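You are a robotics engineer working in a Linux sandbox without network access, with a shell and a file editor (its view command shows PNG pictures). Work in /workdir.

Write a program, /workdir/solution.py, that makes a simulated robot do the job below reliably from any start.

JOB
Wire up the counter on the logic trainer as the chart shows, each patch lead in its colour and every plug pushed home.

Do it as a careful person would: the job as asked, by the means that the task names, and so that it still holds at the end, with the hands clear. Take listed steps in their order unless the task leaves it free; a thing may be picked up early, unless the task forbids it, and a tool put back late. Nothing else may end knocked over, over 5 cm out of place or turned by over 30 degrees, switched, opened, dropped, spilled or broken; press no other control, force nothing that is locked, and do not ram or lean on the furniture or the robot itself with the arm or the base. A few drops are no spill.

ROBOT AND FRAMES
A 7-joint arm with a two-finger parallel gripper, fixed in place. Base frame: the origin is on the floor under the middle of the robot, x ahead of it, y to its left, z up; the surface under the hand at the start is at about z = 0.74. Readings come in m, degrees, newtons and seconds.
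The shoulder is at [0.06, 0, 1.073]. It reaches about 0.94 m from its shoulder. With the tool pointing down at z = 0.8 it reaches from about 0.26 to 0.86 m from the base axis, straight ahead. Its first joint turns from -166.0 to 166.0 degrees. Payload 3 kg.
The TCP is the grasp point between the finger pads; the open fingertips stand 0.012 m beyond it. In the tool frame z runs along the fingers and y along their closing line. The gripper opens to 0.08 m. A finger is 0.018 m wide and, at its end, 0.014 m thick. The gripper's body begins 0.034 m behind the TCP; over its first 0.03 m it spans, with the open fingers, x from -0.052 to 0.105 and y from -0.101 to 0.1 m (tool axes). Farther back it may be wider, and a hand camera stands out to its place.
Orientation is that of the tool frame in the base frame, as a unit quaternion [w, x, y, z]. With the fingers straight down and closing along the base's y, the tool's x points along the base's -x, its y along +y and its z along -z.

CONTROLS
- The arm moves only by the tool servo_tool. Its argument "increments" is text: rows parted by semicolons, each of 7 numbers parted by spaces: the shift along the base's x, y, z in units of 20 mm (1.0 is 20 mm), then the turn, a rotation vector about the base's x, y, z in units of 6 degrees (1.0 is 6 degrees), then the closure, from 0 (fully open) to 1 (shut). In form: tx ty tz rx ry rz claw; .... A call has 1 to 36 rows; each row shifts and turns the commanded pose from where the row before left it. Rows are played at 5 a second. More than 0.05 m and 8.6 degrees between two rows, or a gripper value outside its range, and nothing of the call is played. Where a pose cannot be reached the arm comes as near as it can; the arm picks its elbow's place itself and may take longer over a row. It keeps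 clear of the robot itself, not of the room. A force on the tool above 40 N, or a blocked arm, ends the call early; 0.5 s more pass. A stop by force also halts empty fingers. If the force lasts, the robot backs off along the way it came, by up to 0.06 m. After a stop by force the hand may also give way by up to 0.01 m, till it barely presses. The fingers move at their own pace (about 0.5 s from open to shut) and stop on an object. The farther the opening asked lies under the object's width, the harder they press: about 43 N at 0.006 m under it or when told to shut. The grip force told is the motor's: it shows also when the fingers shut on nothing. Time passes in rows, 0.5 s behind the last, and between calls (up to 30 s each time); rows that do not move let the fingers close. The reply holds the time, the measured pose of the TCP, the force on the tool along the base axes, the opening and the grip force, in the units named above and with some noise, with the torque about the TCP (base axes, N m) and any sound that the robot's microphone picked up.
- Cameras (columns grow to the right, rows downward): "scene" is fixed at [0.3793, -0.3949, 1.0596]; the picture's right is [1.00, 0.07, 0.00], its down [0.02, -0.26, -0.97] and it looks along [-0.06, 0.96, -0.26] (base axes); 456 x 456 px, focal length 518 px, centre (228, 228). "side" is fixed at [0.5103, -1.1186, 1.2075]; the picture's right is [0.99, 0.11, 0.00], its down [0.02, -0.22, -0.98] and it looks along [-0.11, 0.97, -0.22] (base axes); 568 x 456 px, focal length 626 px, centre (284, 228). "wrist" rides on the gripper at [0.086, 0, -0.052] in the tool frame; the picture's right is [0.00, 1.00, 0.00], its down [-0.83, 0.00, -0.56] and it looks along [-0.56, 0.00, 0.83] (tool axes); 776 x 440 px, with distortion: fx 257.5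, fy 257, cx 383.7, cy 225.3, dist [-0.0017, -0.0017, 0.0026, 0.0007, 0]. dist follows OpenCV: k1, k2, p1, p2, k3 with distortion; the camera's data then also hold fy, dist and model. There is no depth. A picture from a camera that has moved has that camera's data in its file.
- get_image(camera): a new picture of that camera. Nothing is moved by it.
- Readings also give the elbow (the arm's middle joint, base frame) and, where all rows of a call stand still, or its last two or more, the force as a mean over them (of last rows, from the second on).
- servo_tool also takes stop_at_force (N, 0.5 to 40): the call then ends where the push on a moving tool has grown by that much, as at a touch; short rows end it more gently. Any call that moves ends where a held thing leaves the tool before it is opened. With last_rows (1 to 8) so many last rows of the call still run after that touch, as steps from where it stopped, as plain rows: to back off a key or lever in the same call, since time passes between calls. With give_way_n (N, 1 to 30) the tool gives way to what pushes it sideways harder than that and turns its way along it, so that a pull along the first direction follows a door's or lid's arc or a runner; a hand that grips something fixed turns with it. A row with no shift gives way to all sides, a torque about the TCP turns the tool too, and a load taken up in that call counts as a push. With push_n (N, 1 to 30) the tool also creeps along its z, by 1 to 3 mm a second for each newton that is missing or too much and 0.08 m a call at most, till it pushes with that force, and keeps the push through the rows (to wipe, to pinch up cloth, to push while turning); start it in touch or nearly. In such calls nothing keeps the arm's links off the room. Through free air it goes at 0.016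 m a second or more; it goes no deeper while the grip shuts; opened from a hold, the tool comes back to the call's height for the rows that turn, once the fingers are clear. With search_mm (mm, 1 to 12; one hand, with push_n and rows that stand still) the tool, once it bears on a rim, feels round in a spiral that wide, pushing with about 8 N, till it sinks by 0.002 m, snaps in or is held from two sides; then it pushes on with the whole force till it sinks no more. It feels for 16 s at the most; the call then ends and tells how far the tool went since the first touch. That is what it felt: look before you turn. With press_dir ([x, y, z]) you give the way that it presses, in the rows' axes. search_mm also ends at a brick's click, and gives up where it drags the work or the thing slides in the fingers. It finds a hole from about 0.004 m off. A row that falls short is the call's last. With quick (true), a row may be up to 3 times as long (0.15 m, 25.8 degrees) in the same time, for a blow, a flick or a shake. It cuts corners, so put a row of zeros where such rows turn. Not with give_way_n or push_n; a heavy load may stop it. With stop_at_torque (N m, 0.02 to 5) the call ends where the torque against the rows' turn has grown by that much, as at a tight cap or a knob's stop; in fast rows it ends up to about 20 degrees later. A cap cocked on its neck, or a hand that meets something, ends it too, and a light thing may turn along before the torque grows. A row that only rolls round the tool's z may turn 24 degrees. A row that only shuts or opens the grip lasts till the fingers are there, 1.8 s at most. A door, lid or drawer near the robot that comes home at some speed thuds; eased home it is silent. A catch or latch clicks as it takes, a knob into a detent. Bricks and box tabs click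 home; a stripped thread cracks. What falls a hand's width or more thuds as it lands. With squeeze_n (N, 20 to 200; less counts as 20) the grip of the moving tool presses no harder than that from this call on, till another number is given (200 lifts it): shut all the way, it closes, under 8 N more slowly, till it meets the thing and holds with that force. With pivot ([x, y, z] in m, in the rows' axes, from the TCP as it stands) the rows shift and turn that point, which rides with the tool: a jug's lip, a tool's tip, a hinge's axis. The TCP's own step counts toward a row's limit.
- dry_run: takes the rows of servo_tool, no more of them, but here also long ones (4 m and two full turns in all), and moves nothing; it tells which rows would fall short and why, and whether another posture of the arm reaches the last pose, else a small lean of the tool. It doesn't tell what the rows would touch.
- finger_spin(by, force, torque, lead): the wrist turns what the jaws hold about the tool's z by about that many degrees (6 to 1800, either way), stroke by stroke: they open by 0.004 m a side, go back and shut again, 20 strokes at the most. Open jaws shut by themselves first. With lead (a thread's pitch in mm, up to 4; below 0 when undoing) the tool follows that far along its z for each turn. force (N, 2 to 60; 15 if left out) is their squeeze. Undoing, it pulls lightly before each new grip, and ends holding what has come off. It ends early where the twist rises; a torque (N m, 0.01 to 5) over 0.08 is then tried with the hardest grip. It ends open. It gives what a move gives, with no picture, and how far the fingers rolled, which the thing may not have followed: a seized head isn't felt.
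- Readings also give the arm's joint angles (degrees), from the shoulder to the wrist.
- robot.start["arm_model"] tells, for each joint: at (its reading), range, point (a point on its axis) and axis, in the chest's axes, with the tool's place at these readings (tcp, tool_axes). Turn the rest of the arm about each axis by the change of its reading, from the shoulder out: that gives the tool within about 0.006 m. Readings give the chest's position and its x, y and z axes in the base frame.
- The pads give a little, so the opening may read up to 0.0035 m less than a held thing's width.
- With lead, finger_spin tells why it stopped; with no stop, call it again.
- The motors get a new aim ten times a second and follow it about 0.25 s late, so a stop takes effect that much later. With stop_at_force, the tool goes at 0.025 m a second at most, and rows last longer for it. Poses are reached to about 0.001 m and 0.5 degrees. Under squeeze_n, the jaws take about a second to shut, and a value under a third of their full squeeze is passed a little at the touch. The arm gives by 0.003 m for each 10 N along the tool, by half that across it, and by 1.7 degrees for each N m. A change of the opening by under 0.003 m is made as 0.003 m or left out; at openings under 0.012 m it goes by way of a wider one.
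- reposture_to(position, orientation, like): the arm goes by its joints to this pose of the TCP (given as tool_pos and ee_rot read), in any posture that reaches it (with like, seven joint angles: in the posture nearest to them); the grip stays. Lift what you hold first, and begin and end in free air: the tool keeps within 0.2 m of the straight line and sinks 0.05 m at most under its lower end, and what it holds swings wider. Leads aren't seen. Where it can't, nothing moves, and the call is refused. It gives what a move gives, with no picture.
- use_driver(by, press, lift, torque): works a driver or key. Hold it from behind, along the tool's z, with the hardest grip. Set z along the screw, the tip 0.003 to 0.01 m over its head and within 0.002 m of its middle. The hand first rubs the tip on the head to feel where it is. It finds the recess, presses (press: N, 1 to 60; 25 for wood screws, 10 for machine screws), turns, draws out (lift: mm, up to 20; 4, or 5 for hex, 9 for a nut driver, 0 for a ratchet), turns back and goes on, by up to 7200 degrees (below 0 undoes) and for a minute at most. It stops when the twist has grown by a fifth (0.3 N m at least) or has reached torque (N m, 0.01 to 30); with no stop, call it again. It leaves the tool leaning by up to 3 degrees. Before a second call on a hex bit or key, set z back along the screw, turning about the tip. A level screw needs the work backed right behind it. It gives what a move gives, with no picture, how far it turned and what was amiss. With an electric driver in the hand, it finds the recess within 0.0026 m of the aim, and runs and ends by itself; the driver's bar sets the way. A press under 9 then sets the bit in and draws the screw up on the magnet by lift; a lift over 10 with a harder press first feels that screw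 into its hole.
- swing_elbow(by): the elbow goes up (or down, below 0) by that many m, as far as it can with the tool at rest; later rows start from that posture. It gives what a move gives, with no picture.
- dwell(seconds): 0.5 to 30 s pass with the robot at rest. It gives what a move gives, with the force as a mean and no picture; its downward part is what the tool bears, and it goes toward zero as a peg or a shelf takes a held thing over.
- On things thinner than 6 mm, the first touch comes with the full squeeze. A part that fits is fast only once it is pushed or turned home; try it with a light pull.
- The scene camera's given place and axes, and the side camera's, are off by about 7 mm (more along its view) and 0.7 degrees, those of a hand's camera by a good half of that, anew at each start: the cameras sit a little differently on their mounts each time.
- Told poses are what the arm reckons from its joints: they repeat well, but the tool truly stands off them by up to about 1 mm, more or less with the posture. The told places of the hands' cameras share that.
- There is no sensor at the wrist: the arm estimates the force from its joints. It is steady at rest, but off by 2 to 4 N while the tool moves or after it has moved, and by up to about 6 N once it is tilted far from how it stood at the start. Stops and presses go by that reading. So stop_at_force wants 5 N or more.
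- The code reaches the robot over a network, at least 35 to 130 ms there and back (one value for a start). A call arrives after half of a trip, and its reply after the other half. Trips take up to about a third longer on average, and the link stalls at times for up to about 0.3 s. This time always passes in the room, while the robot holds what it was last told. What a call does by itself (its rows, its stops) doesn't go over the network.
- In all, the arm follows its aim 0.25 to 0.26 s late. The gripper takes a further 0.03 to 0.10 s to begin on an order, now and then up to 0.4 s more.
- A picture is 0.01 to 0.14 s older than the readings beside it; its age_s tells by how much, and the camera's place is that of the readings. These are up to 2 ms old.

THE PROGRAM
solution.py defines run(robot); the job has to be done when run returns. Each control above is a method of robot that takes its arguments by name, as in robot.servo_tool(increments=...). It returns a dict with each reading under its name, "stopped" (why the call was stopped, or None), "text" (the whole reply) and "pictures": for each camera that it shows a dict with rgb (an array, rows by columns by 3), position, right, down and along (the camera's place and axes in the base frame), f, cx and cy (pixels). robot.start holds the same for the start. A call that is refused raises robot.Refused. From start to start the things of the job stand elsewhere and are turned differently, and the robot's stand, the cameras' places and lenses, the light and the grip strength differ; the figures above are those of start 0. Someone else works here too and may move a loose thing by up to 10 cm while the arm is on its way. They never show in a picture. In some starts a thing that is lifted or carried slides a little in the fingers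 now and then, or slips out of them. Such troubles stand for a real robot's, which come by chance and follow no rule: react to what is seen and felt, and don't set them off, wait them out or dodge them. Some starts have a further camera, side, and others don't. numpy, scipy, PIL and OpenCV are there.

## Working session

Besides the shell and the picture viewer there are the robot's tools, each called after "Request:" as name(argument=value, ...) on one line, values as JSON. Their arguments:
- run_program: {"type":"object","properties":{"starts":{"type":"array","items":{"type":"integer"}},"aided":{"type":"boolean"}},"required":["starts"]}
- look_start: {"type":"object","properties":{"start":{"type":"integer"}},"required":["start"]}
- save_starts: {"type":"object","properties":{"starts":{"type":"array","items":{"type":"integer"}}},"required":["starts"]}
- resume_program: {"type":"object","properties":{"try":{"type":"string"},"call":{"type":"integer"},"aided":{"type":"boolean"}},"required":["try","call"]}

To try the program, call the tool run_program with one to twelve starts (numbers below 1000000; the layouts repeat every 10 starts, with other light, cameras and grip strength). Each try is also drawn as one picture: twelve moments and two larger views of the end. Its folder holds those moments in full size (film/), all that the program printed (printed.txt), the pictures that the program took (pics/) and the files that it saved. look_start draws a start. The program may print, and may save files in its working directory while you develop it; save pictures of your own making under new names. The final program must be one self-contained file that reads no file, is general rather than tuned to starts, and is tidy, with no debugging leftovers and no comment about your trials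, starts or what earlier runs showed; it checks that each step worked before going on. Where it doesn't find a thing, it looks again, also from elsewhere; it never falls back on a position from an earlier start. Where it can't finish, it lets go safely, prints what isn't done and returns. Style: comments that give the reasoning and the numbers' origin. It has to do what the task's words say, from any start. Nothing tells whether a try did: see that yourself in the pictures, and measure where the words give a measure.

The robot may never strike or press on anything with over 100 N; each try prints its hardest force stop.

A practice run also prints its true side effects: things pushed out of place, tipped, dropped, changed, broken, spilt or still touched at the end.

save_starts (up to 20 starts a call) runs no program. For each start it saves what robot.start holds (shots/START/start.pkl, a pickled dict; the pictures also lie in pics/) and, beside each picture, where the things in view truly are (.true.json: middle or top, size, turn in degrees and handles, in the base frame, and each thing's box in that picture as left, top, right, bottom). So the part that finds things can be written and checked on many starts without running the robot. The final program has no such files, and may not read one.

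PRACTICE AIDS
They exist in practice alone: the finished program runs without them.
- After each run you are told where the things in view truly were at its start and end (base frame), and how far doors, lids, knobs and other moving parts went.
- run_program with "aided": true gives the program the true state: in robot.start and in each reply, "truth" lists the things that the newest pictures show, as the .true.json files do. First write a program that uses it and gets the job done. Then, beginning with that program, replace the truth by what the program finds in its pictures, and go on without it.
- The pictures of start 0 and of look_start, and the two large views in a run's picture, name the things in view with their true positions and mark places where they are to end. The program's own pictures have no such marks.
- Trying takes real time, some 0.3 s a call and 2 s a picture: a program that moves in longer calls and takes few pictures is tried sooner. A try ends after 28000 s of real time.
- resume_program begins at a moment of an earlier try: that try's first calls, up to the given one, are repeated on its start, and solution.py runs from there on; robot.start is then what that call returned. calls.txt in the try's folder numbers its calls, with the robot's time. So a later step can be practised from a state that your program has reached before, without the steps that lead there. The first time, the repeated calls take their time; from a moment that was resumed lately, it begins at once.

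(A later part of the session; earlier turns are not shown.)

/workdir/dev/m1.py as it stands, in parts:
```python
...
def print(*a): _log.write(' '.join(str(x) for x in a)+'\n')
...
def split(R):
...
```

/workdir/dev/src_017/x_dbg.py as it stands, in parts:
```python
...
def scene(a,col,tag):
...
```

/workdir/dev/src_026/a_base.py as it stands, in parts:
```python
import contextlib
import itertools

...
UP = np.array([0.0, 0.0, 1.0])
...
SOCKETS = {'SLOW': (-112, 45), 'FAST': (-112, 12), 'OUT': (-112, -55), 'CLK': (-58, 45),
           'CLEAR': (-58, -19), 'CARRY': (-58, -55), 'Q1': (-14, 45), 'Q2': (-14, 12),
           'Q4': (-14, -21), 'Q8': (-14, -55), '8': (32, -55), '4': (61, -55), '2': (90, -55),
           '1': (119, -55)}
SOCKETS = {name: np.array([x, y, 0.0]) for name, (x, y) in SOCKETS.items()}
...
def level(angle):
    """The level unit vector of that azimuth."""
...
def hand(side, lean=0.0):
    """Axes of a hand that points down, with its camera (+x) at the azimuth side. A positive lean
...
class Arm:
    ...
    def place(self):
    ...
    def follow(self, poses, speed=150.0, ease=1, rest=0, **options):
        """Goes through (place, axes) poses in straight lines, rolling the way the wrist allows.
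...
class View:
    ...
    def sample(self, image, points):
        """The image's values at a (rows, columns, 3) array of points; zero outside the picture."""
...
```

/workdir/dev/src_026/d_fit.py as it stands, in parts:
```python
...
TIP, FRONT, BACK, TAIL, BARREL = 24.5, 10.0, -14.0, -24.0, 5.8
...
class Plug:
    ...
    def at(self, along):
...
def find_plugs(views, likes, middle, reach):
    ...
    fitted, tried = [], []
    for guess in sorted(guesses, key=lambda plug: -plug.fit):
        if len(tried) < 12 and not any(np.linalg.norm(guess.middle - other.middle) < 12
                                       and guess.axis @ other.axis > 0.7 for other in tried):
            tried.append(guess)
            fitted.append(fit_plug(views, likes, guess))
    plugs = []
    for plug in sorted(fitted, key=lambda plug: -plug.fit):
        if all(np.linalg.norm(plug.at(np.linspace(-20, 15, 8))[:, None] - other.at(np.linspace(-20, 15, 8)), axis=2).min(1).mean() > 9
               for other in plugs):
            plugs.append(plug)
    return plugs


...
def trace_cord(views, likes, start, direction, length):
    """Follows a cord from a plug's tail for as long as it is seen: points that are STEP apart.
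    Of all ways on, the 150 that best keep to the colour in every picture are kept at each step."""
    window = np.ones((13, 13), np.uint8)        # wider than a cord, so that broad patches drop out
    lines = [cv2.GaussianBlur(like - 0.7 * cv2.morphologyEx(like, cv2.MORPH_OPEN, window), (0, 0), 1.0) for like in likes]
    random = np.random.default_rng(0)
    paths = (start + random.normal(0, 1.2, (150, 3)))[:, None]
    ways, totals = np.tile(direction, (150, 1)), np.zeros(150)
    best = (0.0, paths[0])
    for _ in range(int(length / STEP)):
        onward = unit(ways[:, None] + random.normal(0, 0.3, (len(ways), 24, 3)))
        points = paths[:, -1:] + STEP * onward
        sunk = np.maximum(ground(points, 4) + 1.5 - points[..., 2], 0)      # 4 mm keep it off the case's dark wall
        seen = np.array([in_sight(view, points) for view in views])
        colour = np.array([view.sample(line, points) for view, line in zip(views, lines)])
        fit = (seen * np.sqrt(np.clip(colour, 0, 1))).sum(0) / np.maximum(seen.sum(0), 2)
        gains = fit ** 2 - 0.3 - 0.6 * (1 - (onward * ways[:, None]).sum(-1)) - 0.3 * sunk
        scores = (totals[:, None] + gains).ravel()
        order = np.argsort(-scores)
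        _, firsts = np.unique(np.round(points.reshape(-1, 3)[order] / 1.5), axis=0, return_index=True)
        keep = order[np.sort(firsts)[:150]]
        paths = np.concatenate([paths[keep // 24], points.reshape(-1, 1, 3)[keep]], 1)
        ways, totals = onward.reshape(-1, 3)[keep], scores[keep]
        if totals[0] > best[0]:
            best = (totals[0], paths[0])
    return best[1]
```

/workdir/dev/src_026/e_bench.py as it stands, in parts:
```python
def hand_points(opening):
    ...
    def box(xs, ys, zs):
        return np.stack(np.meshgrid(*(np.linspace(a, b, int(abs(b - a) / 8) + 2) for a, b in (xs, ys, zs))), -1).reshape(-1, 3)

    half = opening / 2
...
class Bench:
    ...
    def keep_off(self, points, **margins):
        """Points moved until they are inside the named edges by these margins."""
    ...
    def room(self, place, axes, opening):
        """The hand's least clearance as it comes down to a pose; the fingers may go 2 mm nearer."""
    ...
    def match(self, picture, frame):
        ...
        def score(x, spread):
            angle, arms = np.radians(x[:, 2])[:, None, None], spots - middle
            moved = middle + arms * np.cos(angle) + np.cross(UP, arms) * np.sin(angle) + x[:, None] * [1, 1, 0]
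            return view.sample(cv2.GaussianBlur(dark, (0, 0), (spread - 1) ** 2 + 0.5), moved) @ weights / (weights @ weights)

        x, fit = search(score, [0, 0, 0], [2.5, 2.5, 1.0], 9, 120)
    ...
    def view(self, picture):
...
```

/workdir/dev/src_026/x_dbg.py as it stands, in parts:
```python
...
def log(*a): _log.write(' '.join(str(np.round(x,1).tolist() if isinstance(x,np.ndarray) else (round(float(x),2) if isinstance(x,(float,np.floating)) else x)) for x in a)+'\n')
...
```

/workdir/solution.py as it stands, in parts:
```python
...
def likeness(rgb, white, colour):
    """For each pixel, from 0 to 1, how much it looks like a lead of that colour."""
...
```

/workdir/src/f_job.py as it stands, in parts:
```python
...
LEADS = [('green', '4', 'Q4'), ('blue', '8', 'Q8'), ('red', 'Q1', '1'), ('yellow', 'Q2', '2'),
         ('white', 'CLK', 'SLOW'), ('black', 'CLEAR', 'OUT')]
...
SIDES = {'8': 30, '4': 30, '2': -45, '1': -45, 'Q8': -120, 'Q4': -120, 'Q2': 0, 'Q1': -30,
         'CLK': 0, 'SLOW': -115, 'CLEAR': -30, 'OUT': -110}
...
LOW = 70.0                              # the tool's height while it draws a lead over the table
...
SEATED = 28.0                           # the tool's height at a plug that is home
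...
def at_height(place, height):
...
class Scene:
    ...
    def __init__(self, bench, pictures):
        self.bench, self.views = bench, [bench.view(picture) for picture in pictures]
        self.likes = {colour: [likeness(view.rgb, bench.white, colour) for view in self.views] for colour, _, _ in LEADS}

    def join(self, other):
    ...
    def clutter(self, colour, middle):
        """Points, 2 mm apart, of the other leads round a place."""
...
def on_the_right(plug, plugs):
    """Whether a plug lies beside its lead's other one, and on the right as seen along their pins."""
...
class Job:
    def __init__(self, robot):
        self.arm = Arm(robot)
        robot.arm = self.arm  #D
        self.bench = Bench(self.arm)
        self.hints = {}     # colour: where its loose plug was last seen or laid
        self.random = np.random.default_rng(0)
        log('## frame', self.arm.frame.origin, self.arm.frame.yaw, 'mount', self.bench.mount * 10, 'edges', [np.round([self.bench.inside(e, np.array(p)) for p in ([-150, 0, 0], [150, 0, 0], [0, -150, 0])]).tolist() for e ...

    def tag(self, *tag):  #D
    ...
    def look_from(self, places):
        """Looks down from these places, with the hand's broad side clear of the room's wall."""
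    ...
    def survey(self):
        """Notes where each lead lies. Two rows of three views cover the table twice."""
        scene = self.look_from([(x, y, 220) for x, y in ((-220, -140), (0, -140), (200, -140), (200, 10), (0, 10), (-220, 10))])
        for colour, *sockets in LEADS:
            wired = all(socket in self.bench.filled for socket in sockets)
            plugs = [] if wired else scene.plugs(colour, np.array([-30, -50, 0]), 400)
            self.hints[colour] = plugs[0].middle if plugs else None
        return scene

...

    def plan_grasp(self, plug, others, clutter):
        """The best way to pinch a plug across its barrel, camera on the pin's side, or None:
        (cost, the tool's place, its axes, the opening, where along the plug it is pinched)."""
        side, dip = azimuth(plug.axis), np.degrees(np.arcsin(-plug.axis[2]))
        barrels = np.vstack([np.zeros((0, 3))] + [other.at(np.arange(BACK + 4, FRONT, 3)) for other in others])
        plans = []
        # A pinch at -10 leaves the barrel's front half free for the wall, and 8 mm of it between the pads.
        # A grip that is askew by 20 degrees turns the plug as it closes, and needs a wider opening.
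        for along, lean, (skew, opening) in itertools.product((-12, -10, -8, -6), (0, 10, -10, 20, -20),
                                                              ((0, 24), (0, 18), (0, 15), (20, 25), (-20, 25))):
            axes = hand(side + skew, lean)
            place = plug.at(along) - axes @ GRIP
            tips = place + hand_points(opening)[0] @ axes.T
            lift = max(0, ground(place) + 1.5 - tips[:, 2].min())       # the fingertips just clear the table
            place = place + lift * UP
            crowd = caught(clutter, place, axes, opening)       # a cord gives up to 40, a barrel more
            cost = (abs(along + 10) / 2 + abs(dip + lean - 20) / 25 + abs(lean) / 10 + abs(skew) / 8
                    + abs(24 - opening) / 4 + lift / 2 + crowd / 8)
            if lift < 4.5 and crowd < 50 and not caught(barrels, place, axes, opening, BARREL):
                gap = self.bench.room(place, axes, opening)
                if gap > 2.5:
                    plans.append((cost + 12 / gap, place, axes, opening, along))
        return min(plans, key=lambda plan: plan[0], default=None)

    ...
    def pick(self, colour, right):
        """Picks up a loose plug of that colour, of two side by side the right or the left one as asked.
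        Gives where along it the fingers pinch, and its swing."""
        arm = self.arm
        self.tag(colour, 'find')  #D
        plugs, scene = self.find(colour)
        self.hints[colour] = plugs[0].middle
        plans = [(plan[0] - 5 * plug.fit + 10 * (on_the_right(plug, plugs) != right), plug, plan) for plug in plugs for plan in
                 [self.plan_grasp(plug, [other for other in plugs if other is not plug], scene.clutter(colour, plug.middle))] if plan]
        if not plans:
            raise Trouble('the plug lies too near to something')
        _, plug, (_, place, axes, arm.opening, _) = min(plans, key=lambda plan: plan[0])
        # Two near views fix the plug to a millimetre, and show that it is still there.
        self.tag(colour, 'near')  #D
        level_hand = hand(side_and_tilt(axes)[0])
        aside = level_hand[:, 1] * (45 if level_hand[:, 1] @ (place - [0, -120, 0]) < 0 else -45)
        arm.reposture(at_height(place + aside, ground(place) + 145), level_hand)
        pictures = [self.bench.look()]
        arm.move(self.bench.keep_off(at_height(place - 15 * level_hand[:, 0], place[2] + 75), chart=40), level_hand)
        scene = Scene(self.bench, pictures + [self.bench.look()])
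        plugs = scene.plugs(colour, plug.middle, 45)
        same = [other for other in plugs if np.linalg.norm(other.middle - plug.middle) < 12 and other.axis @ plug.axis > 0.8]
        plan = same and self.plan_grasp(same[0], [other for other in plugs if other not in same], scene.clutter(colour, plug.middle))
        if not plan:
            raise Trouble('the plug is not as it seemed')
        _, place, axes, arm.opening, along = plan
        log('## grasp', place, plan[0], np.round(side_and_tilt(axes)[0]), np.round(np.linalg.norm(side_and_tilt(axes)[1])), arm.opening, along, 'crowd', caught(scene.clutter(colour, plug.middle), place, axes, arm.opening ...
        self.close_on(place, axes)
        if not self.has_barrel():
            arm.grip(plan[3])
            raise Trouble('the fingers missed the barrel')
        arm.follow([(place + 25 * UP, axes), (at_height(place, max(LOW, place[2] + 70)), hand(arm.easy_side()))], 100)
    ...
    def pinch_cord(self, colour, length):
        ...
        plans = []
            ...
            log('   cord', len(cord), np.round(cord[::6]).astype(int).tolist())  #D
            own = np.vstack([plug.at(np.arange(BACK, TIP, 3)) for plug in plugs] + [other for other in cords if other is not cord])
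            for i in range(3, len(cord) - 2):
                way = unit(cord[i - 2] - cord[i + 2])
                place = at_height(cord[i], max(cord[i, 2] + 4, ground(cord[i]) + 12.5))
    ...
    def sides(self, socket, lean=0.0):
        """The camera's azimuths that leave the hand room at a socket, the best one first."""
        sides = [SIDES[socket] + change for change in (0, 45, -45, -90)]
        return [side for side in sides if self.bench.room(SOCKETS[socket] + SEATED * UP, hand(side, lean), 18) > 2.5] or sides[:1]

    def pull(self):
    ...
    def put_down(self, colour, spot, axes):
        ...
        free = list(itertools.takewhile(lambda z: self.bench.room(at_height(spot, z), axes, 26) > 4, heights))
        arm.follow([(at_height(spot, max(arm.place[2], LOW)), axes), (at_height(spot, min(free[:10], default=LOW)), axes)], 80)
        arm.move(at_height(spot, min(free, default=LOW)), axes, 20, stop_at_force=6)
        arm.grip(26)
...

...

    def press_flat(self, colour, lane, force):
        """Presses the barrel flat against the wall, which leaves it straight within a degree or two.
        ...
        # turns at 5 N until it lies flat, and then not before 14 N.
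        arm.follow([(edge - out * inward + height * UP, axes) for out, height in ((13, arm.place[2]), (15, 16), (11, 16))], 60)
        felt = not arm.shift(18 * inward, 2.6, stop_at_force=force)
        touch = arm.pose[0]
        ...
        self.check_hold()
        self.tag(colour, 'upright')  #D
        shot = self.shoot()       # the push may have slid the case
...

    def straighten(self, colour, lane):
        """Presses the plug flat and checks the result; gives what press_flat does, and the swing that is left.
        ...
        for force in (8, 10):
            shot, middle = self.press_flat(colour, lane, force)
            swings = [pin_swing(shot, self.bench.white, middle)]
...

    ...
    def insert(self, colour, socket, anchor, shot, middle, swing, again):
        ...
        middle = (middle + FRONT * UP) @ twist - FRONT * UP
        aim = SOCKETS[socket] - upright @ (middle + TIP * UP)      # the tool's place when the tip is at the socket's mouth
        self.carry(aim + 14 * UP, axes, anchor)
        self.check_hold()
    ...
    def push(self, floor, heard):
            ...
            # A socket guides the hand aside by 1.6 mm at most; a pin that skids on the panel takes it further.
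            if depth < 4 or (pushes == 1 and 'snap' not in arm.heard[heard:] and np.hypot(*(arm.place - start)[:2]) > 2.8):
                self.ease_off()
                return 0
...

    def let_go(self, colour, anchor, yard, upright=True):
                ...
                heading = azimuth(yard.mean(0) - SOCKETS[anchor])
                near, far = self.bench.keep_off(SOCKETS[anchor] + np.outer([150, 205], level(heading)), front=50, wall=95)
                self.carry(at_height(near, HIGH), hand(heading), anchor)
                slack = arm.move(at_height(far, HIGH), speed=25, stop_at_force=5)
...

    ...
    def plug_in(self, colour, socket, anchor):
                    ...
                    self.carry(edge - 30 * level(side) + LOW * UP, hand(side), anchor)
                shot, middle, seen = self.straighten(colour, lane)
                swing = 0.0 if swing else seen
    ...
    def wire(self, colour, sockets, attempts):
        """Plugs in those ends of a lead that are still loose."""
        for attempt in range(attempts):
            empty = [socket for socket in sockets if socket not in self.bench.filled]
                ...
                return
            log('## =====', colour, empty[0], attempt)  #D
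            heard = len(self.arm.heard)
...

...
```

```bash
cd /workdir; python3 - <<'EOF'
def rep(p,*pairs):
    s=open(p).read()
    for a,b in pairs:
        assert s.count(a)==1,(p,a,s.count(a))
        s=s.replace(a,b)
    open(p,'w').write(s)
rep('src/a_base.py',('import contextlib\n','''"""Wires the counter on the logic trainer, as its chart shows.

The wrist camera finds the trainer and is calibrated on the panel's sockets. Each plug is then found
on the mat, pinched by its barrel, swung upright against the case's wall, felt into its socket and
pushed until it snaps home. Between the steps, a lead's loose end is laid out where it can be reached.
"""
import contextlib
'''))
rep('src/d_fit.py',
('''        if all(np.linalg.norm(plug.at(np.linspace(-20, 15, 8))[:, None] - other.at(np.linspace(-20, 15, 8)), axis=2).min(1).mean() > 9
               for other in plugs):
''','''        if all(np.linalg.norm(plug.at(spine)[:, None] - other.at(spine), axis=2).min(1).mean() > 9 for other in plugs):
'''),
('''    plugs = []
    for plug in sorted(fitted''','''    plugs, spine = [], np.linspace(-20, 15, 8)      # two fits along much the same line are one plug
    for plug in sorted(fitted'''),
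('''    lines = [cv2.GaussianBlur(like - 0.7 * cv2.morphologyEx(like, cv2.MORPH_OPEN, window), (0, 0), 1.0) for like in likes]
''','''    lines = [cv2.GaussianBlur(like - 0.7 * cv2.morphologyEx(like, cv2.MORPH_OPEN, window), (0, 0), 1.0)
             for like in likes]
'''))
rep('src/e_bench.py',
('''        return np.stack(np.meshgrid(*(np.linspace(a, b, int(abs(b - a) / 8) + 2) for a, b in (xs, ys, zs))), -1).reshape(-1, 3)
''','''        ticks = [np.linspace(a, b, int(abs(b - a) / 8) + 2) for a, b in (xs, ys, zs)]
        return np.stack(np.meshgrid(*ticks), -1).reshape(-1, 3)
'''),
('''            return view.sample(cv2.GaussianBlur(dark, (0, 0), (spread - 1) ** 2 + 0.5), moved) @ weights / (weights @ weights)
''','''            blurred = cv2.GaussianBlur(dark, (0, 0), (spread - 1) ** 2 + 0.5)
            return view.sample(blurred, moved) @ weights / (weights @ weights)
'''))
rep('src/f_job.py',
('''        self.likes = {colour: [likeness(view.rgb, bench.white, colour) for view in self.views] for colour, _, _ in LEADS}
''','''        self.likes = {colour: [likeness(view.rgb, bench.white, colour) for view in self.views] for colour, *_ in LEADS}
'''),
('''        scene = self.look_from([(x, y, 220) for x, y in ((-220, -140), (0, -140), (200, -140), (200, 10), (0, 10), (-220, 10))])
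''','''        scene = self.look_from([(x, -140, 220) for x in (-220, 0, 200)] + [(x, 10, 220) for x in (200, 0, -220)])
'''),
('''        plans = [(plan[0] - 5 * plug.fit + 10 * (on_the_right(plug, plugs) != right), plug, plan) for plug in plugs for plan in
                 [self.plan_grasp(plug, [other for other in plugs if other is not plug], scene.clutter(colour, plug.middle))] if plan]
''','''        plans = []
        for plug in plugs:
            plan = self.plan_grasp(plug, plugs, scene.clutter(colour, plug.middle))
            if plan:
                plans.append((plan[0] - 5 * plug.fit + 10 * (on_the_right(plug, plugs) != right), plug, plan))
'''),
('''        same = [other for other in plugs if np.linalg.norm(other.middle - plug.middle) < 12 and other.axis @ plug.axis > 0.8]
        plan = same and self.plan_grasp(same[0], [other for other in plugs if other not in same], scene.clutter(colour, plug.middle))
''','''        same = [near for near in plugs if np.linalg.norm(near.middle - plug.middle) < 12 and near.axis @ plug.axis > 0.8]
        rest = [other for other in plugs if other not in same]
        plan = same and self.plan_grasp(same[0], rest, scene.clutter(colour, plug.middle))
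'''),
('''    def plan_grasp(self, plug, others, clutter):''','''    def plan_grasp(self, plug, plugs, clutter):'''),
('''        barrels = np.vstack([np.zeros((0, 3))] + [other.at(np.arange(BACK + 4, FRONT, 3)) for other in others])
''','''        barrels = np.reshape([other.at(np.arange(BACK + 4, FRONT, 3)) for other in plugs if other is not plug], (-1, 3))
'''),
('''            own = np.vstack([plug.at(np.arange(BACK, TIP, 3)) for plug in plugs] + [other for other in cords if other is not cord])
''','''            own = np.vstack([plug.at(np.arange(BACK, TIP, 3)) for plug in plugs]
                            + [other for other in cords if other is not cord])
'''),
('''        sides = [SIDES[socket] + change for change in (0, 45, -45, -90)]
        return [side for side in sides if self.bench.room(SOCKETS[socket] + SEATED * UP, hand(side, lean), 18) > 2.5] or sides[:1]
''','''        place, sides = SOCKETS[socket] + SEATED * UP, [SIDES[socket] + change for change in (0, 45, -45, -90)]
        return [side for side in sides if self.bench.room(place, hand(side, lean), 18) > 2.5] or sides[:1]
'''),
('''        arm.follow([(at_height(spot, max(arm.place[2], LOW)), axes), (at_height(spot, min(free[:10], default=LOW)), axes)], 80)
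''','''        arm.follow([(at_height(spot, z), axes) for z in (max(arm.place[2], LOW), min(free[:10], default=LOW))], 80)
'''),
('''        arm.follow([(edge - out * inward + height * UP, axes) for out, height in ((13, arm.place[2]), (15, 16), (11, 16))], 60)
''','''        arm.follow([(edge - out * inward + z * UP, axes) for out, z in ((13, arm.place[2]), (15, 16), (11, 16))], 60)
'''),
('''        aim = SOCKETS[socket] - upright @ (middle + TIP * UP)      # the tool's place when the tip is at the socket's mouth
''','''        aim = SOCKETS[socket] - upright @ (middle + TIP * UP)      # the tool's place with the tip at the socket's mouth
'''),
('''            if depth < 4 or (pushes == 1 and 'snap' not in arm.heard[heard:] and np.hypot(*(arm.place - start)[:2]) > 2.8):
''','''            skid = pushes == 1 and 'snap' not in arm.heard[heard:] and np.hypot(*(arm.place - start)[:2]) > 2.8
            if depth < 4 or skid:
'''),
('''                near, far = self.bench.keep_off(SOCKETS[anchor] + np.outer([150, 205], level(heading)), front=50, wall=95)
''','''                places = SOCKETS[anchor] + np.outer([150, 205], level(heading))
                near, far = self.bench.keep_off(places, front=50, wall=95)
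'''),
('''    def press_flat(self, colour, lane, force):''','''    def press_flat(self, lane, force):'''),
('''        self.tag(colour, 'upright')  #D''','''        colour = self.arm.robot.tag[0]; self.tag(colour, 'upright')  #D'''),
('''self.press_flat(colour, lane, force)''','''self.press_flat(lane, force)'''),
('''    def straighten(self, colour, lane):''','''    def straighten(self, lane):'''),
('''        arm = self.arm
        for force in (8, 10):''','''        arm = self.arm
        colour = self.arm.robot.tag[0]  #D
        for force in (8, 10):'''),
('''self.straighten(colour, lane)''','''self.straighten(lane)'''),
('''        for attempt in range(attempts):''','''        for _ in range(attempts):'''),
('''log('## =====', colour, empty[0], attempt)''','''log('## =====', colour, empty[0], _)'''),
)
EOF
./build.sh; python3 dev/fake.py; tail -1 /tmp/fk/log.txt; ./build.sh final; python3 dev/fake.py; python3 dev/lint.py; grep -n "colour" solution.py | sed -n '/def insert/,/def ease_off/p' | head
```

```text
1476 ../solution.py
## END 12
1385 ../solution.py
never called run
longest [(121, 936), (120, 1328), (120, 1192), (120, 885), (120, 645), (120, 554), (119, 1089), (119, 782), (119, 518), (119, 476), (119, 183), (118, 946), (117, 1209), (117, 1147), (117, 618), (117, 572), (117, 540), (116, 977), (116, 933), (116, 689), (116, 673), (116, 390), (115, 1084), (115, 1072), (115, 594)]
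1186:    def insert(self, colour, socket, anchor, shot, middle, swing, again):
1229:            print(f'The {colour} plug in {socket} may not be home, and it sticks too fast to be pulled out.')
1232:        self.bench.filled[socket] = colour
1266:    def let_go(self, colour, anchor, yard, upright=True):
1282:                    self.lay(colour, yard, upright)
1283:            self.put_down(colour, spot, hand(heading, 30))
1288:    def take(self, colour, anchor, yard, right=False):
1292:                return self.pick(colour, right)
1294:                print(f'{colour} lead: {trouble}')
1295:                self.let_go(colour, anchor, yard)
```

```bash
cd /workdir; sed -i 's/        same = \[near for near in plugs if np.linalg.norm(near.middle - plug.middle) < 12 and near.axis @ plug.axis > 0.8\]/        same = [new for new in plugs if np.linalg.norm(new.middle - plug.middle) < 12 and new.axis @ plug.axis > 0.8]/' src/f_job.py; ./build.sh final; python3 dev/fake.py; python3 dev/lint.py; cp -r src dev/src_027; cp solution.py dev/solution_027.py
```

```text
1385 ../solution.py
never called run
longest [(120, 1328), (120, 1192), (120, 885), (120, 645), (120, 554), (119, 1089), (119, 782), (119, 518), (119, 476), (119, 183), (118, 946), (117, 1209), (117, 1147), (117, 936), (117, 618), (117, 572), (117, 540), (116, 977), (116, 933), (116, 689), (116, 673), (116, 390), (115, 1084), (115, 1072), (115, 594)]
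```

Request:
run_program(starts=[100,101,102,103,104])

```text
start 100: the program ran to its end; ended at 1049 s after 555 calls; force stops 1, the hardest at 40 N; side effects: none; picture: runs/027_start100/film.png
truly, at the start (base frame, m): white patch lead middle [0.444, 0.257, 0.742]; white patch plug middle [0.381, 0.189, 0.746], turned -32.0 degrees; white patch plug middle [0.411, 0.17, 0.746], turned -32.0 degrees; black patch lead middle [0.271, 0.685, 0.742]; black patch plug middle [0.204, 0.625, 0.746], turned -28.0 degrees; black patch plug middle [0.236, 0.608, 0.746], turned -28.0 degrees; red patch lead middle [0.179, 0.688, 0.742]; red patch plug middle [0.089, 0.666, 0.746], turned -65.0 degrees; red patch plug middle [0.104, 0.633, 0.746], turned -65.0 degrees; yellow patch lead middle [0.562, 0.406, 0.742]; yellow patch plug middle [0.486, 0.353, 0.746], turned -45.0 degrees; yellow patch plug middle [0.512, 0.328, 0.746], turned -45.0 degrees; green patch lead middle [0.083, 0.481, 0.742]; green patch plug middle [0.16, 0.429, 0.746], turned 67.0 degrees; green patch plug middle [0.174, 0.462, 0.746], turned 67.0 degrees; blue patch lead middle [0.331, 0.258, 0.742]
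truly, at the end (base frame, m): white patch lead middle [0.363, 0.579, 0.859]; white patch plug middle [0.312, 0.58, 0.785], turned -100.0 degrees; white patch plug middle [0.35, 0.542, 0.785], turned 31.0 degrees; black patch lead middle [0.274, 0.531, 0.807]; black patch plug middle [0.241, 0.509, 0.785], turned -76.0 degrees; black patch plug middle [0.304, 0.497, 0.785], turned 140.0 degrees; red patch lead middle [0.431, 0.432, 0.828]; red patch plug middle [0.403, 0.345, 0.785], turned -27.0 degrees; red patch plug middle [0.381, 0.51, 0.785], turned 5.0 degrees; yellow patch lead middle [0.406, 0.439, 0.847]; yellow patch plug middle [0.383, 0.366, 0.785], turned -29.0 degrees; yellow patch plug middle [0.357, 0.487, 0.785], turned 55.0 degrees; green patch lead middle [0.384, 0.44, 0.809]; green patch plug middle [0.334, 0.464, 0.785], turned -96.0 degrees; green patch plug middle [0.362, 0.387, 0.785], turned 57.0 degrees; blue patch lead middle [0.361, 0.454, 0.829]

start 101: the program ran to its end; ended at 1434 s after 714 calls; force stops 0; side effects: none; picture: runs/027_start101/film.png
truly, at the start (base frame, m): white patch lead middle [0.509, 0.35, 0.742]; white patch plug middle [0.418, 0.332, 0.746], turned -68.0 degrees; white patch plug middle [0.431, 0.298, 0.746], turned -68.0 degrees; black patch lead middle [0.266, 0.75, 0.742]; black patch plug middle [0.174, 0.748, 0.746], turned -77.0 degrees; black patch plug middle [0.181, 0.713, 0.746], turned -78.0 degrees; red patch lead middle [0.163, 0.77, 0.742]; red patch plug middle [0.071, 0.759, 0.746], turned -74.0 degrees; red patch plug middle [0.081, 0.724, 0.746], turned -74.0 degrees; yellow patch lead middle [0.557, 0.477, 0.742]; yellow patch plug middle [0.47,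 0.445, 0.746], turned -59.0 degrees; yellow patch plug middle [0.488, 0.415, 0.746], turned -59.0 degrees; green patch lead middle [0.09, 0.648, 0.742]; green patch plug middle [0.133, 0.566, 0.746], turned 39.0 degrees; green patch plug middle [0.161, 0.589, 0.746], turned 39.0 degrees; blue patch lead middle [0.321, 0.392, 0.742]
truly, at the end (base frame, m): white patch lead middle [0.354, 0.729, 0.844]; white patch plug middle [0.318, 0.726, 0.785], turned -113.0 degrees; white patch plug middle [0.35, 0.682, 0.785], turned 23.0 degrees; black patch lead middle [0.287, 0.683, 0.851]; black patch plug middle [0.237, 0.668, 0.785], turned -152.0 degrees; black patch plug middle [0.298, 0.645, 0.785], turned 16.0 degrees; red patch lead middle [0.382, 0.554, 0.817]; red patch plug middle [0.372, 0.48, 0.785], turned 94.0 degrees; red patch plug middle [0.375, 0.647, 0.785], turned 43.0 degrees; yellow patch lead middle [0.394, 0.57, 0.837]; yellow patch plug middle [0.355, 0.504, 0.785], turned -18.0 degrees; yellow patch plug middle [0.348, 0.627, 0.785], turned 25.0 degrees; green patch lead middle [0.365, 0.577, 0.81]; green patch plug middle [0.322, 0.608, 0.785], turned -106.0 degrees; green patch plug middle [0.338, 0.527, 0.785], turned 66.0 degrees; blue patch lead middle [0.346, 0.595, 0.827]
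red lead: the plug lies too near to something
red lead: the plug lies too near to something
red lead: the plug lies too near to something
red lead: the plug lies too near to something
red lead: something lies under the fingers

start 102: the program ran to its end; ended at 1583 s after 774 calls; force stops 1, the hardest at 40 N; side effects: none; picture: runs/027_start102/film.png
truly, at the start (base frame, m): white patch lead middle [0.595, 0.304, 0.742]; white patch plug middle [0.528, 0.239, 0.746], turned -35.0 degrees; white patch plug middle [0.558, 0.219, 0.746], turned -35.0 degrees; black patch lead middle [0.258, 0.619, 0.743]; black patch plug middle [0.166, 0.605, 0.746], turned -70.0 degrees; black patch plug middle [0.178, 0.571, 0.746], turned -70.0 degrees; red patch lead middle [0.163, 0.761, 0.742]; red patch plug middle [0.091, 0.702, 0.746], turned -39.0 degrees; red patch plug middle [0.119, 0.679, 0.746], turned -39.0 degrees; yellow patch lead middle [0.623, 0.454, 0.742]; yellow patch plug middle [0.571, 0.413, 0.746], turned -48.0 degrees; yellow patch plug middle [0.596, 0.387, 0.746], turned -48.0 degrees; green patch lead middle [0.157, 0.456, 0.742]; green patch plug middle [0.223, 0.39, 0.746], turned 56.0 degrees; green patch plug middle [0.243, 0.42, 0.746], turned 56.0 degrees; blue patch lead middle [0.414, 0.306, 0.742]
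truly, at the end (base frame, m): white patch lead middle [0.322, 0.612, 0.805]; white patch plug middle [0.369, 0.569, 0.785], turned 30.0 degrees; white patch plug middle [0.334, 0.609, 0.785], turned -18.0 degrees; black patch lead middle [0.257, 0.553, 0.805]; black patch plug middle [0.32, 0.527, 0.785], turned 1.0 degrees; black patch plug middle [0.258, 0.544, 0.785], turned -35.0 degrees; red patch lead middle [0.44, 0.456, 0.842]; red patch plug middle [0.409, 0.369, 0.785], turned -23.0 degrees; red patch plug middle [0.398, 0.535, 0.785], turned 7.0 degrees; yellow patch lead middle [0.345, 0.466, 0.817]; yellow patch plug middle [0.373, 0.514, 0.785], turned -101.0 degrees; yellow patch plug middle [0.39, 0.391, 0.785], turned 140.0 degrees; green patch lead middle [0.393, 0.468, 0.809]; green patch plug middle [0.348, 0.492, 0.785], turned -78.0 degrees; green patch plug middle [0.371, 0.413, 0.785], turned 65.0 degrees; blue patch lead middle [0.375, 0.483, 0.829]
yellow plug for Q2: it does not go home
white lead: the plug is not as it seemed
white lead: the plug is not as it seemed

start 103: the program ran to its end; ended at 1945 s after 903 calls; force stops 1, the hardest at 44 N; side effects: none; picture: runs/027_start103/film.png
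truly, at the start (base frame, m): white patch lead middle [0.648, 0.438, 0.742]; white patch plug middle [0.555, 0.436, 0.746], turned -78.0 degrees; white patch plug middle [0.563, 0.4, 0.746], turned -78.0 degrees; black patch lead middle [0.226, 0.78, 0.742]; black patch plug middle [0.153, 0.754, 0.746], turned -54.0 degrees; black patch plug middle [0.174, 0.725, 0.746], turned -54.0 degrees; red patch lead middle [0.136, 0.749, 0.742]; red patch plug middle [0.099, 0.699, 0.746], turned -69.0 degrees; red patch plug middle [0.112, 0.666, 0.746], turned -69.0 degrees; yellow patch lead middle [0.509, 0.419, 0.742]; yellow patch plug middle [0.437, 0.374, 0.746], turned -63.0 degrees; yellow patch plug middle [0.453, 0.342, 0.746], turned -63.0 degrees; green patch lead middle [0.02, 0.586, 0.742]; green patch plug middle [0.105, 0.549, 0.746], turned 78.0 degrees; green patch plug middle [0.113, 0.584, 0.746], turned 78.0 degrees; blue patch lead middle [0.257, 0.386, 0.742]
truly, at the end (base frame, m): white patch lead middle [0.247, 0.684, 0.808]; white patch plug middle [0.24, 0.678, 0.785], turned -97.0 degrees; white patch plug middle [0.283, 0.644, 0.785], turned -1.0 degrees; black patch lead middle [0.172, 0.613, 0.779]; black patch plug middle [0.243, 0.594, 0.785], turned 32.0 degrees; black patch plug middle [0.178, 0.614, 0.781], turned 4.0 degrees; red patch lead middle [0.368, 0.534, 0.814]; red patch plug middle [0.359, 0.455, 0.785], turned 100.0 degrees; red patch plug middle [0.317, 0.616, 0.785], turned 20.0 degrees; yellow patch lead middle [0.354, 0.532, 0.82]; yellow patch plug middle [0.336, 0.473, 0.785], turned 72.0 degrees; yellow patch plug middle [0.297, 0.591, 0.785], turned 44.0 degrees; green patch lead middle [0.311, 0.554, 0.811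]; green patch plug middle [0.276, 0.565, 0.785], turned 128.0 degrees; green patch plug middle [0.314, 0.491, 0.785], turned 57.0 degrees; blue patch lead middle [0.254, 0.526, 0.8]
blue lead: something lies under the fingers
blue lead: something lies under the fingers
blue lead: the cord is not between the fingers
blue lead: something lies under the fingers
blue lead: something lies under the fingers
yellow lead: the fingers missed the barrel
white plug for CLK: the plug did not meet the wall
white plug for CLK: the plug did not meet the wall
white lead: the plug lies too near to something
white lead: the plug is not as it seemed
white plug for CLK: the plug did not meet the wall
The black plug in OUT may not be home, and it sticks too fast to be pulled out.

start 104: the program ran to its end; ended at 1231 s after 599 calls; force stops 1, the hardest at 40 N; side effects: none; picture: runs/027_start104/film.png
truly, at the start (base frame, m): white patch lead middle [0.509, 0.002, 0.742]; white patch plug middle [0.429, 0.048, 0.746], turned -109.0 degrees; white patch plug middle [0.417, 0.015, 0.746], turned -109.0 degrees; black patch lead middle [0.635, 0.498, 0.742]; black patch plug middle [0.544, 0.516, 0.746], turned -90.0 degrees; black patch plug middle [0.544, 0.48, 0.746], turned -90.0 degrees; red patch lead middle [0.495, 0.571, 0.742]; red patch plug middle [0.404, 0.588, 0.746], turned -90.0 degrees; red patch plug middle [0.404, 0.552, 0.746], turned -90.0 degrees; yellow patch lead middle [0.684, 0.105, 0.742]; yellow patch plug middle [0.59, 0.121, 0.746], turned -72.0 degrees; yellow patch plug middle [0.601, 0.087, 0.746], turned -72.0 degrees; green patch lead middle [0.439, 0.458, 0.742]; green patch plug middle [0.395, 0.376, 0.746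], turned -17.0 degrees; green patch plug middle [0.429, 0.366, 0.746], turned -17.0 degrees; blue patch lead middle [0.418, 0.088, 0.742]
truly, at the end (base frame, m): white patch lead middle [0.646, 0.391, 0.808]; white patch plug middle [0.611, 0.418, 0.785], turned -113.0 degrees; white patch plug middle [0.617, 0.365, 0.785], turned 62.0 degrees; black patch lead middle [0.534, 0.418, 0.808]; black patch plug middle [0.553, 0.357, 0.785], turned -56.0 degrees; black patch plug middle [0.511, 0.406, 0.785], turned -68.0 degrees; red patch lead middle [0.607, 0.226, 0.811]; red patch plug middle [0.539, 0.177, 0.785], turned -69.0 degrees; red patch plug middle [0.622, 0.321, 0.785], turned -36.0 degrees; yellow patch lead middle [0.604, 0.244, 0.829]; yellow patch plug middle [0.536, 0.206, 0.785], turned -61.0 degrees; yellow patch plug middle [0.59, 0.317, 0.785], turned -4.0 degrees; green patch lead middle [0.584, 0.264, 0.812]; green patch plug middle [0.557, 0.313, 0.785], turned -131.0 degrees; green patch plug middle [0.532, 0.235, 0.785], turned 21.0 degrees; blue patch lead middle [0.548, 0.322, 0.801]
white lead: the plug lies too near to something
white lead: the plug lies too near to something
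```

View /workdir/runs/027_start103/film.png

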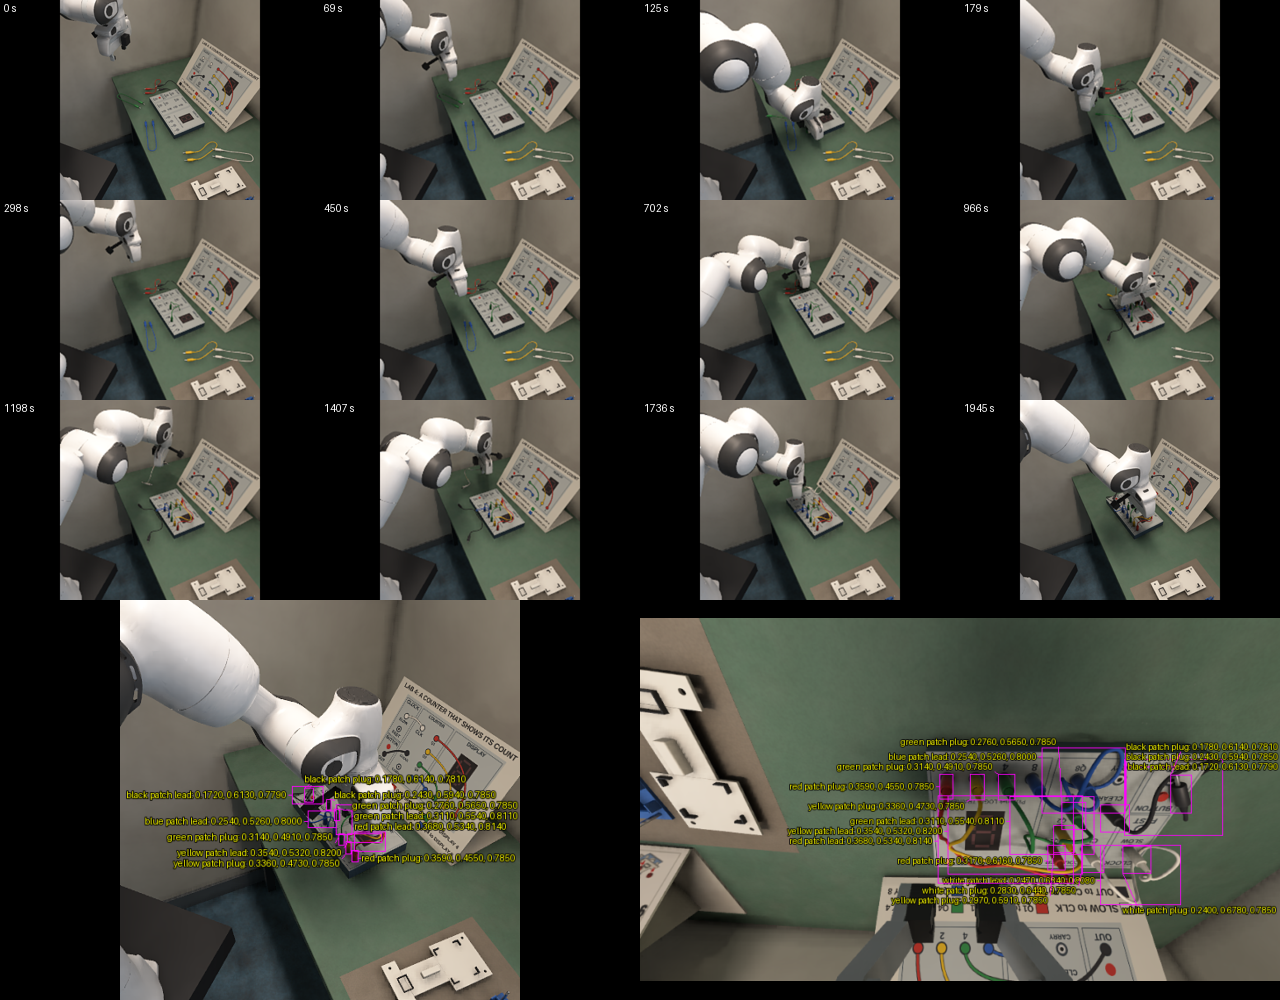

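```bash
cd /workdir; ls runs/027_start103 runs/027_start103/film; ls runs/027_start103/pics | tail -20; tail -70 runs/027_start103/calls.txt | cut -c1-260
```

```text
runs/027_start103:
calls.txt
film
film.png
pics
printed.txt
solution.py

runs/027_start103/film:
00_0s.png
01_69s.png
02_125s.png
03_179s.png
04_298s.png
05_450s.png
06_702s.png
07_966s.png
08_1198s.png
09_1407s.png
10_1736s.png
11_1945s.png
923_wrist.json
923_wrist.png
929_wrist.json
929_wrist.png
936_wrist.json
936_wrist.png
938_wrist.json
938_wrist.png
940_wrist.json
940_wrist.png
943_wrist.json
943_wrist.png
947_wrist.json
947_wrist.png
960_wrist.json
960_wrist.png
962_wrist.json
962_wrist.png
964_wrist.json
964_wrist.png
833 1823.5 s servo_tool
834 1825.6 s servo_tool
835 1827.6 s servo_tool
836 1829.7 s servo_tool
837 1830.9 s servo_tool
838 1831.9 s servo_tool
839 1832.8 s servo_tool
840 1838.2 s servo_tool
841 1840.0 s servo_tool
842 1842.0 s servo_tool
843 1843.1 s servo_tool
844 1845.7 s servo_tool
845 1851.8 s servo_tool
846 1852.6 s servo_tool
847 1854.2 s reposture_to
848 1854.3 s get_image
849 1855.9 s servo_tool
850 1856.1 s get_image
851 1858.2 s servo_tool
852 1858.3 s get_image
853 1861.3 s reposture_to
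854 1861.4 s get_image
855 1862.9 s servo_tool
856 1863.1 s get_image
857 1864.4 s servo_tool
858 1864.5 s get_image
859 1872.2 s reposture_to
860 1872.3 s get_image
861 1873.7 s servo_tool
862 1873.8 s get_image
863 1877.2 s servo_tool
864 1878.5 s servo_tool
865 1879.9 s servo_tool
866 1881.5 s servo_tool
867 1883.6 s servo_tool
868 1883.7 s get_image
869 1885.4 s servo_tool
870 1889.6 s servo_tool
871 1890.9 s servo_tool
872 1892.4 s servo_tool
873 1898.3 s servo_tool
874 1900.1 s servo_tool
875 1900.3 s get_image
876 1901.7 s servo_tool
877 1901.8 s get_image
878 1903.5 s servo_tool
879 1903.7 s get_image
880 1911.6 s servo_tool
881 1913.1 s servo_tool
882 1913.2 s get_image
883 1914.7 s servo_tool
884 1918.1 s servo_tool
885 1919.4 s servo_tool
886 1919.5 s get_image
887 1921.2 s servo_tool
888 1924.4 s servo_tool
889 1926.5 s servo_tool
890 1928.5 s servo_tool
891 1930.5 s servo_tool
892 1931.6 s servo_tool
893 1932.4 s servo_tool
894 1934.2 s servo_tool
895 1939.6 s servo_tool
896 1940.4 s servo_tool
897 1942.0 s reposture_to
898 1942.1 s get_image
899 1943.5 s servo_tool
900 1943.6 s get_image
901 1944.9 s servo_tool
902 1945.1 s get_image
```

```bash
cd /workdir; ls runs/027_start103/pics/*.png | tail -14; python3 - <<'EOF'
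import cv2,glob,numpy as np
fs=sorted(glob.glob('/workdir/runs/027_start103/pics/*_wrist.png'),key=lambda f:int(f.split('/')[-1].split('_')[0]))[-12:]
ims=[]
for f in fs:
    im=cv2.imread(f)[60:420,190:590]
    cv2.putText(im,f.split('/')[-1],(5,20),0,0.6,(0,255,255),2); ims.append(im)
cv2.imwrite('/workdir/view/out.png',np.vstack([np.hstack(ims[i:i+4]) for i in (0,4,8)]))
EOF
```

```text
runs/027_start103/pics/915_wrist.png
runs/027_start103/pics/917_wrist.png
runs/027_start103/pics/919_wrist.png
runs/027_start103/pics/921_wrist.png
runs/027_start103/pics/923_wrist.png
runs/027_start103/pics/929_wrist.png
runs/027_start103/pics/936_wrist.png
runs/027_start103/pics/938_wrist.png
runs/027_start103/pics/940_wrist.png
runs/027_start103/pics/943_wrist.png
runs/027_start103/pics/947_wrist.png
runs/027_start103/pics/960_wrist.png
runs/027_start103/pics/962_wrist.png
runs/027_start103/pics/964_wrist.png
```

View /workdir/view/out.png

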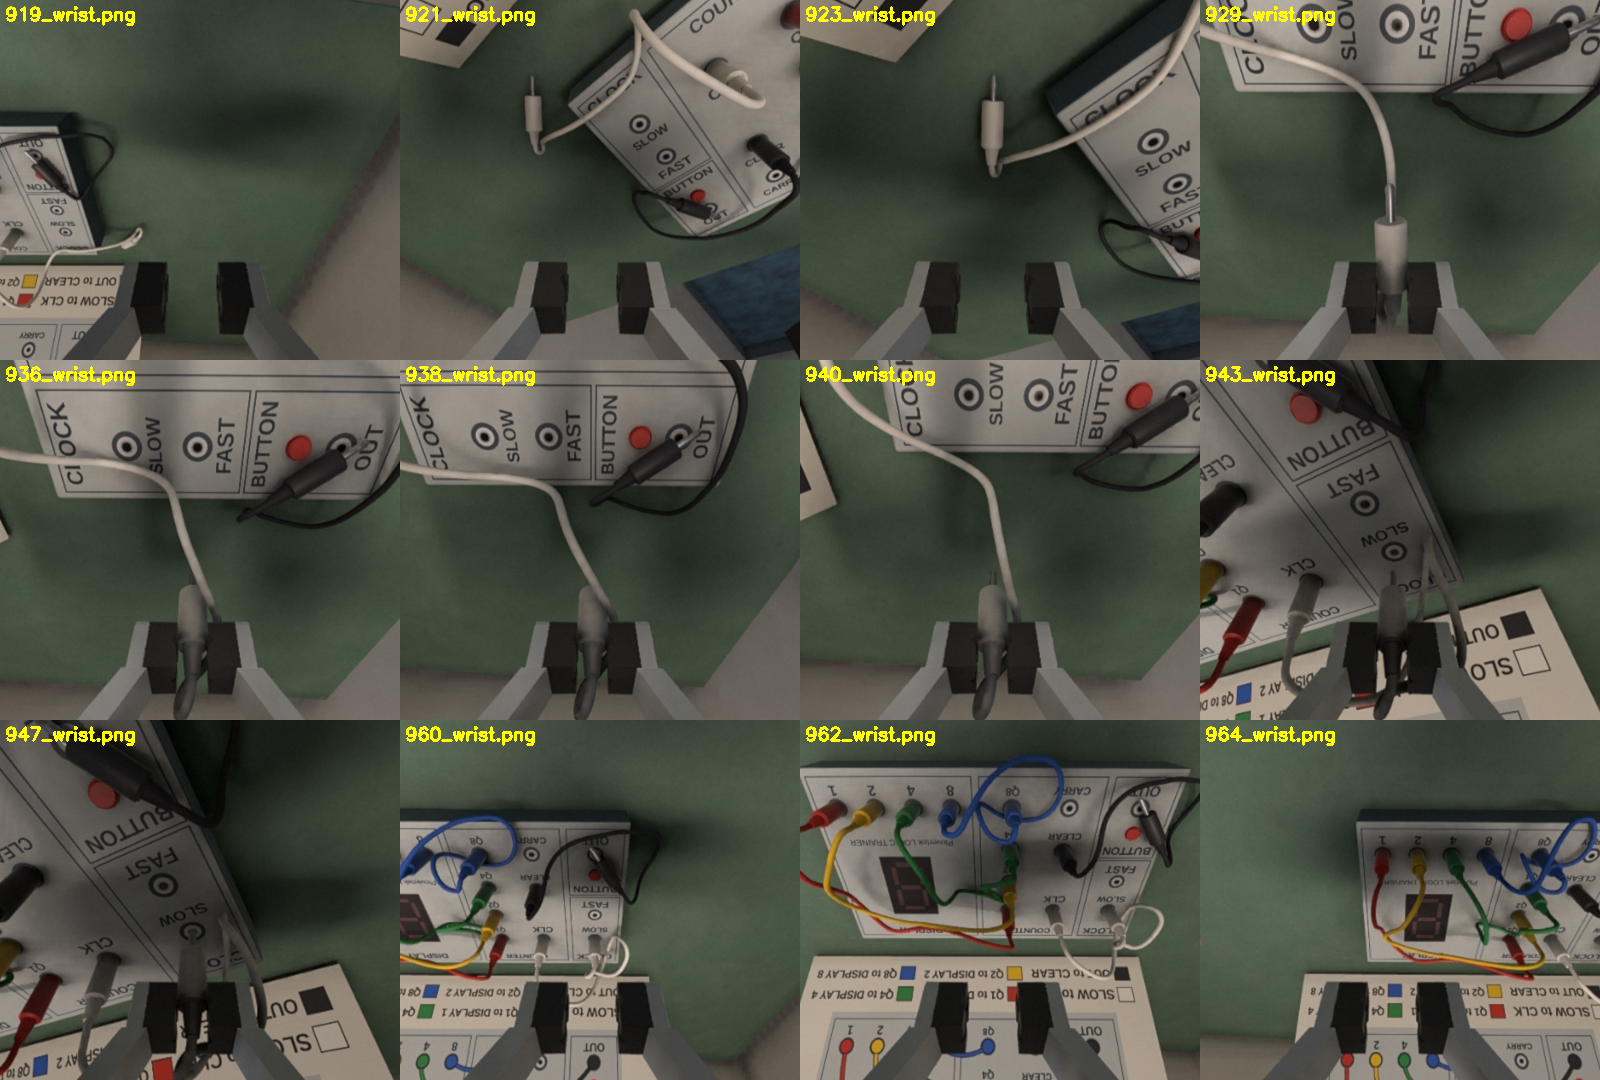

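```bash
cd /workdir; cat > dev/mont.py <<'EOF'
import cv2,glob,numpy as np,sys
run=sys.argv[1]; lo,hi=int(sys.argv[2]),int(sys.argv[3]); full=len(sys.argv)>4
num=lambda f:int(f.split('/')[-1].split('_')[0])
fs=[f for f in sorted(glob.glob(f'/workdir/runs/{run}/pics/*_wrist.png'),key=num) if lo<=num(f)<=hi]
ims=[]
for f in fs:
    im=cv2.imread(f)
    im=cv2.resize(im,None,fx=.68,fy=.68,interpolation=cv2.INTER_AREA) if full else im[60:420,190:590].copy()
    im=np.clip(255*(im/255.)**0.75,0,255).astype(np.uint8)
    cv2.putText(im,str(num(f)),(5,20),0,0.6,(0,255,255),2); ims.append(im)
n=3 if full else 4
while len(ims)%n: ims.append(np.zeros_like(ims[0]))
cv2.imwrite('/workdir/view/out.png',np.vstack([np.hstack(ims[i:i+n]) for i in range(0,len(ims),n)]))
print([num(f) for f in fs])
EOF
python3 dev/mont.py 027_start103 868 915; sed -n 795,848p runs/027_start103/calls.txt | tr '\n' ';' | sed 's/servo_tool/s/g; s/get_image/IMG/g'; cat runs/027_start103/pics/947_wrist.json | head -c 700
```

```text
[880, 882, 884, 887, 891, 909, 911, 913, 915]
795 1742.8 s s;796 1743.0 s IMG;797 1744.5 s s;798 1747.0 s s;799 1748.2 s s;800 1750.0 s s;801 1751.2 s s;802 1753.0 s s;803 1754.4 s s;804 1756.5 s s;805 1758.0 s s;806 1759.6 s s;807 1760.8 s s;808 1762.6 s s;809 1763.9 s s;810 1765.7 s s;811 1766.5 s s;812 1767.4 s s;813 1772.8 s s;814 1774.0 s s;815 1781.9 s s;816 1785.3 s s;817 1787.6 s s;818 1794.8 s s;819 1796.6 s s;820 1796.8 s IMG;821 1798.1 s s;822 1798.3 s IMG;823 1800.1 s s;824 1800.2 s IMG;825 1808.2 s s;826 1811.6 s s;827 1811.8 s IMG;828 1813.3 s s;829 1817.3 s s;830 1818.5 s s;831 1818.7 s IMG;832 1820.2 s s;833 1823.5 s s;834 1825.6 s s;835 1827.6 s s;836 1829.7 s s;837 1830.9 s s;838 1831.9 s s;839 1832.8 s s;840 1838.2 s s;841 1840.0 s s;842 1842.0 s s;843 1843.1 s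 s;844 1845.7 s s;845 1851.8 s s;846 1852.6 s s;847 1854.2 s reposture_to;848 1854.3 s IMG;{"position": [0.153, 0.6336, 0.8818], "right": [-0.451, 0.8925, 0.0043], "down": [0.7393, 0.3708, 0.562], "along": [0.5, 0.2566, -0.8271], "f": 257.5, "cx": 383.7, "cy": 225.3, "fy": 257.0, "dist": [-0.0017, -0.0017, 0.0026, 0.0007, 0], "model": "radial", "age_s": 0.029}
```

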